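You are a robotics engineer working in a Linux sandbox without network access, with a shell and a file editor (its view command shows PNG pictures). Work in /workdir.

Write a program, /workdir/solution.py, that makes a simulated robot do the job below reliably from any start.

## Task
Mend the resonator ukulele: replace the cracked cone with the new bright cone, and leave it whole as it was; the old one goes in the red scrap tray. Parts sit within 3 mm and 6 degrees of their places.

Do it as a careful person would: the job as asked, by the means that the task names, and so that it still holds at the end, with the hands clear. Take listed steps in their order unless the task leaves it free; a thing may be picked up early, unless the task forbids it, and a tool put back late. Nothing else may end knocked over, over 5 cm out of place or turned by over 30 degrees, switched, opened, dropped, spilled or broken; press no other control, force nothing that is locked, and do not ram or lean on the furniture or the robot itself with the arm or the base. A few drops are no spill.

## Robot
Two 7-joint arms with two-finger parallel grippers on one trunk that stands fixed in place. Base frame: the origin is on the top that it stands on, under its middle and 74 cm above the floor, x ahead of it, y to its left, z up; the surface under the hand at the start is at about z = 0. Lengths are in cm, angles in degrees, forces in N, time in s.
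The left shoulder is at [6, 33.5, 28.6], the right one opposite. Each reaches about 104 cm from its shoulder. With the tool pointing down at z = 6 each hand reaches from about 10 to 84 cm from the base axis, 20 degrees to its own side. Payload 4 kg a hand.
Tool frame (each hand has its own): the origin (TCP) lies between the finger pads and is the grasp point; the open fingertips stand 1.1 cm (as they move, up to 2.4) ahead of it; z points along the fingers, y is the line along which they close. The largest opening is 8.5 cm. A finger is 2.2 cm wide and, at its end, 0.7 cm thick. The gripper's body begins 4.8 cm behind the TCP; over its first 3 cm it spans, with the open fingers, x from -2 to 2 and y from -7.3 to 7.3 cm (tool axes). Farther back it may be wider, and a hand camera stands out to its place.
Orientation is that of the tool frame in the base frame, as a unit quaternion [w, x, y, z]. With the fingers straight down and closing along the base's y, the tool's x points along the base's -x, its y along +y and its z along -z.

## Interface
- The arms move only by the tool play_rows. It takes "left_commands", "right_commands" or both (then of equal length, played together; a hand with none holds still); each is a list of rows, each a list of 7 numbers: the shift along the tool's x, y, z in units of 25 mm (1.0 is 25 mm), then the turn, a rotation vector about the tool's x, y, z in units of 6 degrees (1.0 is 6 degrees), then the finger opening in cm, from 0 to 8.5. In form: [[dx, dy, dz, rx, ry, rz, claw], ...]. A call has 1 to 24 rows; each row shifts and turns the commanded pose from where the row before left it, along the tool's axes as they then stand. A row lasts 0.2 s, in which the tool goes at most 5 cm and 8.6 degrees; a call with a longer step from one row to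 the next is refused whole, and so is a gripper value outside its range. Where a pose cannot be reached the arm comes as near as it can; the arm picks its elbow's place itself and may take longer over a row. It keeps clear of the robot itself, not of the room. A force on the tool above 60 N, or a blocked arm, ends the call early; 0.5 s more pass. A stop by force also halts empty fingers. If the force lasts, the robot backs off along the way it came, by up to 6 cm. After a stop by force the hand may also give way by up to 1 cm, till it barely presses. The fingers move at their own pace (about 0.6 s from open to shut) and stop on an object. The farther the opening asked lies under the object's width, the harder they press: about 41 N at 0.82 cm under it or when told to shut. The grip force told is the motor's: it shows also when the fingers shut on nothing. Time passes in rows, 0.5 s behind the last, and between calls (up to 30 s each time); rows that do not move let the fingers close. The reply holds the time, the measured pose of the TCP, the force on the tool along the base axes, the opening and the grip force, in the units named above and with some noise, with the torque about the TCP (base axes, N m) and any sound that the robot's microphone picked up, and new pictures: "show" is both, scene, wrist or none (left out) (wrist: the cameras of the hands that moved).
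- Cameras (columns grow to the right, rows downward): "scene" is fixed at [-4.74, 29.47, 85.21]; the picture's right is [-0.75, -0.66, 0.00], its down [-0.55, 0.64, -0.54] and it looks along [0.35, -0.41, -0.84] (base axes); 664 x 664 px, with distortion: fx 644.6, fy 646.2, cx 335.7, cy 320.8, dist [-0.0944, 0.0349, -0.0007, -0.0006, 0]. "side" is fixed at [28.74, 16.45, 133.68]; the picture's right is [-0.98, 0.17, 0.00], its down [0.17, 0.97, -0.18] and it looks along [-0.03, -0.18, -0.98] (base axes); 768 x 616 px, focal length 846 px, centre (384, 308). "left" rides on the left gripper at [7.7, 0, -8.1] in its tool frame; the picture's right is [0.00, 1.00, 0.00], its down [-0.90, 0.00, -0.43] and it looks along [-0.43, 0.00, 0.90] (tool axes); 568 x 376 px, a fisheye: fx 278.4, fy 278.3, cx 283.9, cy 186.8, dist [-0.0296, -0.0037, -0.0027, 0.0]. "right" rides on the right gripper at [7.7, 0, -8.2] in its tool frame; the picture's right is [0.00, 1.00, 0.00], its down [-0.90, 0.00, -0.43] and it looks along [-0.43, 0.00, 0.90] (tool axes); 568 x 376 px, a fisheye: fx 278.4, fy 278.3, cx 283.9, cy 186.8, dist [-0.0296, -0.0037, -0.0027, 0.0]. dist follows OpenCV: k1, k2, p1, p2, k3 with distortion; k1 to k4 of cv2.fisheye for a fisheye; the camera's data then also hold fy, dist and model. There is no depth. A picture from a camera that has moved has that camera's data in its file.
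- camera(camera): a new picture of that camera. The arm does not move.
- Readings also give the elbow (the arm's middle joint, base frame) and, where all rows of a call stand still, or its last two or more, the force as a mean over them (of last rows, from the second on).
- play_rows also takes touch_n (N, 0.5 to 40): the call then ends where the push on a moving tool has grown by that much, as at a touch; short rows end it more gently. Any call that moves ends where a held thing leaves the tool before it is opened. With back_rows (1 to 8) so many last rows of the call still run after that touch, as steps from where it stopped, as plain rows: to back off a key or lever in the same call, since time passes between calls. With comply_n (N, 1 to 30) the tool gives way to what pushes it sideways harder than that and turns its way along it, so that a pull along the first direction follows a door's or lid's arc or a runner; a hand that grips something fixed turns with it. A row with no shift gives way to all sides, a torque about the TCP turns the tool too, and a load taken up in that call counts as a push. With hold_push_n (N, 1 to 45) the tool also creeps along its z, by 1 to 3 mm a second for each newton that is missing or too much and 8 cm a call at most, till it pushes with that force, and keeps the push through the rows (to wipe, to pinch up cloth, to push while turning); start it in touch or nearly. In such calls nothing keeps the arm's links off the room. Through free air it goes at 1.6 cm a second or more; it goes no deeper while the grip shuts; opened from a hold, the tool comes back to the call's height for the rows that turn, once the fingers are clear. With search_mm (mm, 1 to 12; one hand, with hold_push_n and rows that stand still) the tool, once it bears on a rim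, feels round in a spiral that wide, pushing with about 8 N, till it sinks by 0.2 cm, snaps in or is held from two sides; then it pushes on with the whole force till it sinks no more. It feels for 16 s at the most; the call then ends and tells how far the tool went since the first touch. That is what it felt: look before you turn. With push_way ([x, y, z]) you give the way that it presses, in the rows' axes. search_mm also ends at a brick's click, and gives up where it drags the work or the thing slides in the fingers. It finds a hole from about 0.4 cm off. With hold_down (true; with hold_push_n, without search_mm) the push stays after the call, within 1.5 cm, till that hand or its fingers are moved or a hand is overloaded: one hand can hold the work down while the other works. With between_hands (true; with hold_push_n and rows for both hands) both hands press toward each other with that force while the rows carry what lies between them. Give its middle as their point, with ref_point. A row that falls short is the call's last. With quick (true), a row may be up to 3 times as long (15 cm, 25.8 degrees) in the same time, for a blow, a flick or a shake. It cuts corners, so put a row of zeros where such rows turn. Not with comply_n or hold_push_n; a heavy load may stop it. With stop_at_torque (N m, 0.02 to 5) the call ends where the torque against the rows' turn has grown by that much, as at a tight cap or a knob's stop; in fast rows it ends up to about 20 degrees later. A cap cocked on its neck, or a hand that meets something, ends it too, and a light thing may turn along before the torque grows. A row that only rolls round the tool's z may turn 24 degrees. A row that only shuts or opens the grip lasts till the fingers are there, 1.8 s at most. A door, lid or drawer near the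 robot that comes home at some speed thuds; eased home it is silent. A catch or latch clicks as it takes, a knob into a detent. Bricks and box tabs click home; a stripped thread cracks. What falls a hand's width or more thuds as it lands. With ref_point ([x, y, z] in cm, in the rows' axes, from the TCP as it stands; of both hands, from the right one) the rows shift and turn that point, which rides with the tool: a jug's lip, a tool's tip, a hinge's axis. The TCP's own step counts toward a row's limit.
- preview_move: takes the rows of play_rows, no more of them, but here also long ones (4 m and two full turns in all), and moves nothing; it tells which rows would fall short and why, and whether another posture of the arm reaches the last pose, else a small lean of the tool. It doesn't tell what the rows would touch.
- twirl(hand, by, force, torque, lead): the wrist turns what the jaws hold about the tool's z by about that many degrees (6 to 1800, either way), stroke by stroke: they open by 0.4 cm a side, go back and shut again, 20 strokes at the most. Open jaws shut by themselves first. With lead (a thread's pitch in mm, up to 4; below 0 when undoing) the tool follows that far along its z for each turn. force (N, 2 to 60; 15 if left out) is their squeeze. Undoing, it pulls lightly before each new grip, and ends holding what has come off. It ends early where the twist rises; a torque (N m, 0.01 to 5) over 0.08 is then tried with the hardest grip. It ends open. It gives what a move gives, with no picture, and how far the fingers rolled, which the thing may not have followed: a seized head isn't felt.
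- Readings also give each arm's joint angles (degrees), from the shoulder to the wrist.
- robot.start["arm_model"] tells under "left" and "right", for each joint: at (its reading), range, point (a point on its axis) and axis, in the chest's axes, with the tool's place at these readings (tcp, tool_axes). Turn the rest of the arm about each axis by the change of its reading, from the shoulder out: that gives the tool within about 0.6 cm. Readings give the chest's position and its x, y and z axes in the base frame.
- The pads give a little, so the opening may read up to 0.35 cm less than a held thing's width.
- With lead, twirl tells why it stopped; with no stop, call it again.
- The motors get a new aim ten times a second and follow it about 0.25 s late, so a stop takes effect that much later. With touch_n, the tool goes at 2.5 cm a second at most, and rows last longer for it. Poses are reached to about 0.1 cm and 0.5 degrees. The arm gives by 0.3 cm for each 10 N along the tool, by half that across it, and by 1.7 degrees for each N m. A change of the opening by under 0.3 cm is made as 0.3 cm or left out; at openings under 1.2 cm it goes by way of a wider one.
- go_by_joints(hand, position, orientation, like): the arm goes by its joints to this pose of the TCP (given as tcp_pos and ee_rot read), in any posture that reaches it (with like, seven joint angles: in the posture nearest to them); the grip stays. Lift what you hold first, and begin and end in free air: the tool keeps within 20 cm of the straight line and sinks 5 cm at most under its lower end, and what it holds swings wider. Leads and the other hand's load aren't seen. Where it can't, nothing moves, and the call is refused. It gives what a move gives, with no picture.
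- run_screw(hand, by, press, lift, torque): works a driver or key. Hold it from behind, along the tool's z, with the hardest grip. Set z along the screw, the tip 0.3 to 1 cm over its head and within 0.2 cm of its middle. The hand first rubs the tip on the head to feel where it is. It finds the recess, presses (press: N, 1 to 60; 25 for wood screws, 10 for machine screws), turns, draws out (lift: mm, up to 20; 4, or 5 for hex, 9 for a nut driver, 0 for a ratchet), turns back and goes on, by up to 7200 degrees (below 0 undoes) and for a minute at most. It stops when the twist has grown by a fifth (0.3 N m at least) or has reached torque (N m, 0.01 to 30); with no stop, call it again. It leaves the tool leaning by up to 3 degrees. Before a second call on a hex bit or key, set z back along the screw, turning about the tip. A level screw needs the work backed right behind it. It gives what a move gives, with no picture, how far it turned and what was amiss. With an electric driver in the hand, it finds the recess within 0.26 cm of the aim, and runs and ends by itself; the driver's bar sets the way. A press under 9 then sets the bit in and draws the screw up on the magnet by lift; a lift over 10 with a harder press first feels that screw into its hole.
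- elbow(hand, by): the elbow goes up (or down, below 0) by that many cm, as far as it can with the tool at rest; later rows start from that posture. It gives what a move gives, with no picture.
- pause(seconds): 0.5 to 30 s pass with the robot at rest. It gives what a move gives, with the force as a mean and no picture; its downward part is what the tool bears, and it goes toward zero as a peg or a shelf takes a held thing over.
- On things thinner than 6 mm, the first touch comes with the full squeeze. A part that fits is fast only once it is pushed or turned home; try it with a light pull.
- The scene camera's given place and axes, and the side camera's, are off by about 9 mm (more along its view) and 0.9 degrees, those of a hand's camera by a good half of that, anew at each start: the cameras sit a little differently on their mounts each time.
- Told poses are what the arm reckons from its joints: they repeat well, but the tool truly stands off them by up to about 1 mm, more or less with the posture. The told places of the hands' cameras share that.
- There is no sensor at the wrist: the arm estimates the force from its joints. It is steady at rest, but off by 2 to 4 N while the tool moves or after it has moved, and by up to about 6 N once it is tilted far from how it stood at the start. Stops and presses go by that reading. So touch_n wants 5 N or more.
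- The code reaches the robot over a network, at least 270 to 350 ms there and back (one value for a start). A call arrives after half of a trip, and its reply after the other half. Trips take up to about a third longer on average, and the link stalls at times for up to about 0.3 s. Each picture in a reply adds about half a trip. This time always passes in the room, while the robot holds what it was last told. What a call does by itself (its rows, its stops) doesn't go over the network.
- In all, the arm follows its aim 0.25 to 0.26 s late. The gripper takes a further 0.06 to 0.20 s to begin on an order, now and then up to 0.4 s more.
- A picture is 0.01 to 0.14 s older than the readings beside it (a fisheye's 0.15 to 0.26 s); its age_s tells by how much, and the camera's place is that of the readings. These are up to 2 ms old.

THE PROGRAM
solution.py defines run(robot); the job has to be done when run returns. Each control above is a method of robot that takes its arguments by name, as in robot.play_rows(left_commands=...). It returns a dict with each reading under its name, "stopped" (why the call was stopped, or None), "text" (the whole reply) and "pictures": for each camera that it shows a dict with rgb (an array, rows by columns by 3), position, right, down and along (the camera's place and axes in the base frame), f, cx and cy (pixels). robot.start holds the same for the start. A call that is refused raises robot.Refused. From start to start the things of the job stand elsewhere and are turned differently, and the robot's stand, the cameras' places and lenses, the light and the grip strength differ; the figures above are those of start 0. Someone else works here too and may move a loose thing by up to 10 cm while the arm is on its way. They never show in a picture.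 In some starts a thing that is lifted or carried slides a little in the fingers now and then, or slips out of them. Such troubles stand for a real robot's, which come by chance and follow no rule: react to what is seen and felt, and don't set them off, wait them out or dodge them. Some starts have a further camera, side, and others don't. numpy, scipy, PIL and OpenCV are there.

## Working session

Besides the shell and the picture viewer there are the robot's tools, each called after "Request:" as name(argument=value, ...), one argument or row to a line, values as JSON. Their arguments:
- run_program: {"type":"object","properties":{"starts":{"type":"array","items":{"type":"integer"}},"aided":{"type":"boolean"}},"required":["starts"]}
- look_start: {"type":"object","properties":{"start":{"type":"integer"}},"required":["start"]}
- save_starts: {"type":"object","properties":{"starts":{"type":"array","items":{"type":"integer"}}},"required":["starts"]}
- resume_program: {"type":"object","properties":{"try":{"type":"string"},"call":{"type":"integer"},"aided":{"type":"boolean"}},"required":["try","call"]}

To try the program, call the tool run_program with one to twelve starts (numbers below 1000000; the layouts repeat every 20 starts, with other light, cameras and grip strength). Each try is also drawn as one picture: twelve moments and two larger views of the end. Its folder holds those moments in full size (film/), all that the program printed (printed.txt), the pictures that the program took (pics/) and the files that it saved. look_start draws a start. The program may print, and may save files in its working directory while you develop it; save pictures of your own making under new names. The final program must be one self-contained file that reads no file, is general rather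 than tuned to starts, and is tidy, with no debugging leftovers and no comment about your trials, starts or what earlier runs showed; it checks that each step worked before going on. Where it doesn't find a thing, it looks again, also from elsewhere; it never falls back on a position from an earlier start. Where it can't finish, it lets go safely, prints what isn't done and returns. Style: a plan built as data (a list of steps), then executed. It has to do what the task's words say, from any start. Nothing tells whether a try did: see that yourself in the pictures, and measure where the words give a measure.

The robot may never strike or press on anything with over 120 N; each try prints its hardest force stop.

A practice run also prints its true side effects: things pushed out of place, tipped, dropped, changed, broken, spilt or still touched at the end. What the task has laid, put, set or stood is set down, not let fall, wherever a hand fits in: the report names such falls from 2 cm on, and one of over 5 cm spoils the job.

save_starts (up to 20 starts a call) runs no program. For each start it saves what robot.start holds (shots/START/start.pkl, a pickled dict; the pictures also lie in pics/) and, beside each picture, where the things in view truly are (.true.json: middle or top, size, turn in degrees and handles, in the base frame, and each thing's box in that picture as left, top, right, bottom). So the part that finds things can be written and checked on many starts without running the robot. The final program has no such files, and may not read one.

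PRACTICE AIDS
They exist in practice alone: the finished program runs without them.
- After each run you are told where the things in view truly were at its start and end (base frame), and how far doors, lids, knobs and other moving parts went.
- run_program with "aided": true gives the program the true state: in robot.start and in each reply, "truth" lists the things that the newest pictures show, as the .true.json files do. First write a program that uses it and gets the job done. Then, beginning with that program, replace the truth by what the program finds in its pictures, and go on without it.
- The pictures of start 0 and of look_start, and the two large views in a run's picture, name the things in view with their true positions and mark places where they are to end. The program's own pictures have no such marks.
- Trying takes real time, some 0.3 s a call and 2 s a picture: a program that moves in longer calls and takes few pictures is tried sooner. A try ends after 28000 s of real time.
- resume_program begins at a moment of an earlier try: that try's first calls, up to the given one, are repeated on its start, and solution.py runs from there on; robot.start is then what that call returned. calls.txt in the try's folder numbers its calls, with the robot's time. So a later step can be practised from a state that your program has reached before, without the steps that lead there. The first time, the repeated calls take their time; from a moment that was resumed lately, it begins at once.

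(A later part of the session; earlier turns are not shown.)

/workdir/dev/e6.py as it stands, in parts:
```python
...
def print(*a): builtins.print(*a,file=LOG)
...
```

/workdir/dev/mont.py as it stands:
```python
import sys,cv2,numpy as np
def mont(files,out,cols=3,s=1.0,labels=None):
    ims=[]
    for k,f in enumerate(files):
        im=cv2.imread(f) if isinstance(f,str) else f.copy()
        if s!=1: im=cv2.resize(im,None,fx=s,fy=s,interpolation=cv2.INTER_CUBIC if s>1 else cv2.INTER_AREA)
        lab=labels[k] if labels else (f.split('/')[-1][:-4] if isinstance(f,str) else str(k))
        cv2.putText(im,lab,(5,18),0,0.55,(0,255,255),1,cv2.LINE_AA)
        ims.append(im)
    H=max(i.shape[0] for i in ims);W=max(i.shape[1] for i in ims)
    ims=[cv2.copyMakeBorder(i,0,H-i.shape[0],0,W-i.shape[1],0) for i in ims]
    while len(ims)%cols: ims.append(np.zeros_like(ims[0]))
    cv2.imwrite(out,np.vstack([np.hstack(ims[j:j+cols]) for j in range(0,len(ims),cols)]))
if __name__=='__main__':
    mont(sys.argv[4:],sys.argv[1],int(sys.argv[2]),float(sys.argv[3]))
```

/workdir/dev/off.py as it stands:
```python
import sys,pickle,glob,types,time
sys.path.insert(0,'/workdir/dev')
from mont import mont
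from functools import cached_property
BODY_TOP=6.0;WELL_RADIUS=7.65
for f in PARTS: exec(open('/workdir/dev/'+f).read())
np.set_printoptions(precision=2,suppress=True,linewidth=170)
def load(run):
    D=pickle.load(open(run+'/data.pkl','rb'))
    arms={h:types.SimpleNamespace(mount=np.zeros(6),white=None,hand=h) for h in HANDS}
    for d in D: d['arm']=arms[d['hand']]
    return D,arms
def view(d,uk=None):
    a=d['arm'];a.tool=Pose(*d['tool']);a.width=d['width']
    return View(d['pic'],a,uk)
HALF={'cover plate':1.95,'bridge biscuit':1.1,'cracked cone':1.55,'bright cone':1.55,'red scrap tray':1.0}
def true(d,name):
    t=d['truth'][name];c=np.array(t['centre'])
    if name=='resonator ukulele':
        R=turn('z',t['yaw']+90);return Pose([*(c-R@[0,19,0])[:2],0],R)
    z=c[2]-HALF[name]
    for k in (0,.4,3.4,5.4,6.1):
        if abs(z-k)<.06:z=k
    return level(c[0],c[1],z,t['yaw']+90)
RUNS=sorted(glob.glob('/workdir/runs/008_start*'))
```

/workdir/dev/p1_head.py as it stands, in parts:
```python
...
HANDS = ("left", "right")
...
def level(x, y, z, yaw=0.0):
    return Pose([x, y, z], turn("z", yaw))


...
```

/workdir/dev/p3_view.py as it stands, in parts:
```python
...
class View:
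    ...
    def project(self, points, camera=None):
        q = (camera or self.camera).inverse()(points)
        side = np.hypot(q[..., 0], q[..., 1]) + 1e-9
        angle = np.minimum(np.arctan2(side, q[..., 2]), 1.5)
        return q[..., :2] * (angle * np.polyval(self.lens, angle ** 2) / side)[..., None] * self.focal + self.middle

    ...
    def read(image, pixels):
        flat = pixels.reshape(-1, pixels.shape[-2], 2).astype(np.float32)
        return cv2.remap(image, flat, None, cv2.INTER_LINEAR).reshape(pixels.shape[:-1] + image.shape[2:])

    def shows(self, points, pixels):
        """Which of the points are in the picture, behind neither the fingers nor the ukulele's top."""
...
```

```bash
cd /workdir && cat > tmp/t2.py <<'EOF'
PARTS=['p1_head.py','p3_view.py']
exec(open('dev/off.py').read())
def off_ukulele(p): return np.hypot(p[...,0],p[...,1])-10.3
mounts=pickle.load(open('tmp/mounts.pkl','rb'))
def circ(r,z,n=40,a0=0,a1=360):
    a=np.radians(np.linspace(a0,a1,n,endpoint=False));return np.c_[r*np.cos(a),r*np.sin(a),np.full(n,z)]
from collections import defaultdict
S=defaultdict(list);ims=[]
for run in RUNS:
    D,arms=load(run)
    for h in HANDS:
        arms[h].mount=mounts[run,h]
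        cs=[]
        for d in [d for d in D if d['tag']=='cal' and d['hand']==h]:
            v=view(d);c=v.read(v.raw,v.project(true(d,'cover plate')(circ(7.7,.85))));cs.append(c)
        cs=np.vstack(cs);m=np.median(cs[cs.max(1)<235],0);arms[h].white=m/m.max()*255
        S['white'].append(arms[h].white[None]/255)
    for d in D:
        v=view(d);t=d['tag']
        def add(key,name,pts):
            P=true(d,name)(pts);uv=v.project(P);ok=v.shows(P,uv)
            if ok.any(): S[key].append(v.read(v.rgb,uv)[ok])
        if t in('cal','survey'):
            add('cover','cover plate',circ(7.7,.85));add('wood','resonator ukulele',circ(9.5,6,30,120,420))
            add('bright','bright cone',circ(5,1.1));add('tray','red scrap tray',circ(6,.4));add('table','resonator ukulele',circ(15,0,20,160,200))
        if t in('hover cracked cone','low cracked cone','laid cracked cone'): add('cracked','cracked cone',circ(5,1.1))
        if t=='cup': add('bright in','bright cone',circ(5,1.1)); add('wall','resonator ukulele',circ(7.65,4.8,20,-50,50))
        if t=='well': add('floor','resonator ukulele',circ(4,3.4))
        if 'biscuit' in t and t[:3] in('hov','low','lai'):
            add('disc','bridge biscuit',np.vstack([circ(1.5,1.2,10,50,130),circ(1.5,1.2,10,230,310)]));add('saddle','bridge biscuit',np.c_[np.linspace(-1.5,1.5,10),np.zeros(10),np.full(10,2.2)])
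        if t=='hover bright cone': add('bright','bright cone',circ(5,1.1))
        if t in('hover cover plate','laid cover plate'): add('cover','cover plate',circ(7.7,.85))
        if t=='survey': add('fret','resonator ukulele',np.c_[np.zeros(20),np.linspace(11,35,20),np.full(20,7)])
        if run.endswith('start30') and t in('well','held bright cone','held bridge biscuit','low bridge biscuit','held cover plate','tray','cup') :
            im=d['pic']['rgb'][...,::-1].copy();cn,_=cv2.findContours(v.clear,cv2.RETR_LIST,cv2.CHAIN_APPROX_NONE);cv2.drawContours(im,cn,-1,(0,255,255),1);ims.append(im)
q=[2,10,50,90,98]
for k,c in S.items():
    c=np.vstack(c)+.01;print('%-10s'%k,'max',np.percentile(c.max(1),q),'lnR/G',np.percentile(np.log(c[:,0]/c[:,1]),q),'lnG/B',np.percentile(np.log(c[:,1]/c[:,2]),q))
mont(ims[:12],'tmp/a.png',3)
EOF
python3 tmp/t2.py
```

```text
white      max [1.01 1.01 1.01 1.01 1.01] lnR/G [-0.09 -0.    0.04  0.08  0.13] lnG/B [0.02 0.08 0.09 0.16 0.16]
cover      max [0.49 0.58 0.73 1.16 1.24] lnR/G [-0.08 -0.06 -0.01  0.01  0.02] lnG/B [-0.13 -0.1  -0.01  0.02  0.03]
wood       max [0.31 0.4  0.54 0.71 1.12] lnR/G [-0.04  0.12  0.43  0.53  0.56] lnG/B [-0.09 -0.    0.15  0.26  0.3 ]
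bright     max [0.48 0.58 0.82 1.16 1.21] lnR/G [-0.08 -0.06 -0.03  0.01  0.21] lnG/B [-0.13 -0.1  -0.08 -0.04  0.02]
tray       max [0.46 0.61 0.7  0.78 0.85] lnR/G [0.77 0.8  0.86 0.92 0.96] lnG/B [0.02 0.03 0.05 0.07 0.08]
table      max [0.31 0.4  0.48 0.56 0.6 ] lnR/G [-0.33 -0.32 -0.3  -0.28 -0.27] lnG/B [0.08 0.08 0.1  0.11 0.12]
fret       max [0.29 0.33 0.4  0.51 0.61] lnR/G [0.02 0.06 0.1  0.17 0.23] lnG/B [-0.05 -0.04 -0.01  0.01  0.03]
disc       max [0.12 0.14 0.18 0.23 0.27] lnR/G [-0.02 -0.01  0.02  0.05  0.06] lnG/B [-0.06 -0.05 -0.02  0.01  0.03]
saddle     max [0.4  0.47 0.62 0.75 0.84] lnR/G [0.13 0.15 0.19 0.23 0.24] lnG/B [0.27 0.29 0.35 0.4  0.42]
cracked    max [0.16 0.2  0.28 0.38 0.46] lnR/G [0.13 0.14 0.17 0.27 0.32] lnG/B [0.16 0.2  0.24 0.29 0.33]
floor      max [0.12 0.16 0.24 0.28 0.32] lnR/G [0.07 0.08 0.1  0.13 0.15] lnG/B [-0.02 -0.01  0.02  0.05  0.08]
bright in  max [0.34 0.39 0.56 1.07 1.21] lnR/G [-0.07 -0.04 -0.01  0.03  0.05] lnG/B [-0.12 -0.09 -0.05 -0.02 -0.01]
wall       max [0.07 0.09 0.12 0.15 0.16] lnR/G [0.06 0.08 0.11 0.16 0.2 ] lnG/B [-0.03 -0.02  0.02  0.06  0.09]
```

View /workdir/tmp/a.png

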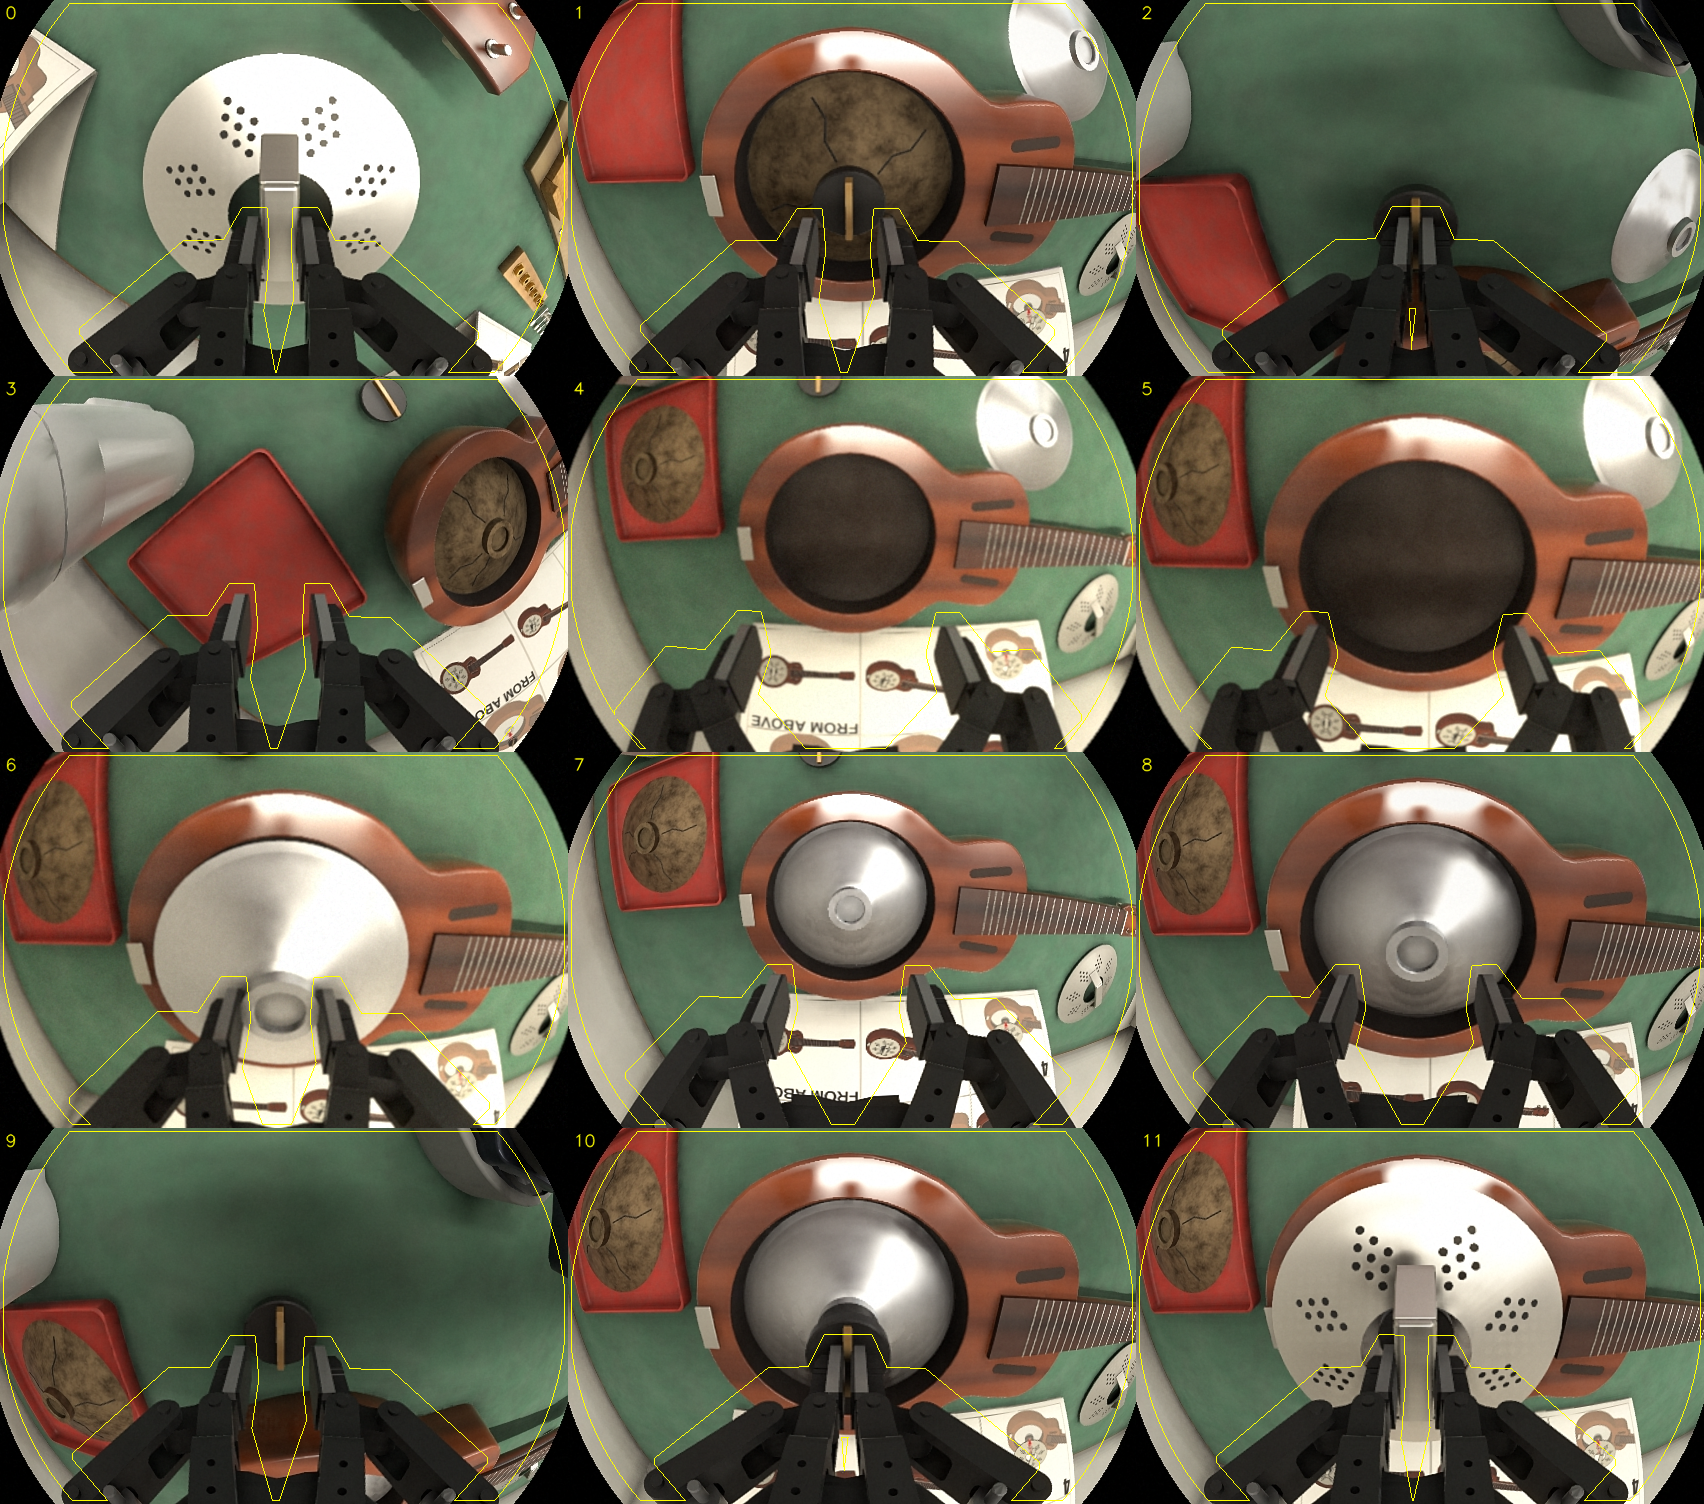

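```bash
cd /workdir && cat >> dev/off.py <<'EOF'
def circ(r,z,n=40,a0=0,a1=360):
    a=np.radians(np.linspace(a0,a1,n,endpoint=False));return np.c_[r*np.cos(a),r*np.sin(a),np.full(n,z)]
def calibrated(run):
    mounts=pickle.load(open('/workdir/tmp/mounts.pkl','rb'));D,arms=load(run)
    for h in HANDS:
        arms[h].mount=mounts[run,h];cs=[]
        for d in [d for d in D if d['tag']=='cal' and d['hand']==h]:
            v=view(d);cs.append(v.read(v.raw,v.project(true(d,'cover plate')(circ(7.7,.85)))))
        cs=np.vstack(cs);m=np.median(cs[cs.max(1)<235],0);arms[h].white=m/m.max()*255
    return D
def plan(v,P,xr,yr,z,res,grid=1,gam=1):
    X,Y=np.meshgrid(np.arange(*xr,res),np.arange(*yr,res),indexing='ij')
    im=v.read(v.raw,v.project(P(np.stack([X,Y,np.full_like(X,z)],-1))))[...,::-1]
    im=np.clip(255*(im/255)**gam,0,255).astype(np.uint8).copy()
    for x in np.arange(np.ceil(xr[0]/grid)*grid,xr[1],grid):
        for y in np.arange(np.ceil(yr[0]/grid)*grid,yr[1],grid):
            cv2.circle(im,(int(round((y-yr[0])/res)),int(round((x-xr[0])/res))),2 if (x%5==0 and y%5==0) else 0,(0,255,255),-1)
    return im
EOF
cat > tmp/t3.py <<'EOF'
PARTS=['p1_head.py','p3_view.py']
exec(open('dev/off.py').read())
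D=calibrated(RUNS[RUNS.index('/workdir/runs/008_start37')])
g=lambda t,k=0:[d for d in D if d['tag']==t][k]
U=true(D[0],'resonator ukulele')
a=plan(view(g('survey',2)),U,(-13,13),(-13,50),6.3,.04)
b=np.hstack([plan(view(g('cup',0)),U,(-11,11),(-12,20),6,.04),plan(view(g('cup',0)),U,(-11,11),(-11,20),7,.04)])
c=[plan(view(g('cal',4)),U,(-6,6),(-4,4),9.3,.025),plan(view(g('cal',7)),U,(-6,6),(-4,4),9.3,.025)]
for s in (3,12):
    E=calibrated('/workdir/runs/008_start%d'%s);d=E[-2];cc=d['truth']['bridge biscuit']['centre']
    c.append(plan(view(d),level(cc[0],cc[1],0),(-4,4),(-4,4),1.8,.025/1.5,gam=.5))
c=np.hstack(c);W=max(a.shape[1],b.shape[1],c.shape[1])
cv2.imwrite('tmp/a.png',np.vstack([cv2.copyMakeBorder(i,0,0,0,W-i.shape[1],0) for i in (a,b,c)]))
EOF
python3 tmp/t3.py
```

```text
(no output)
```

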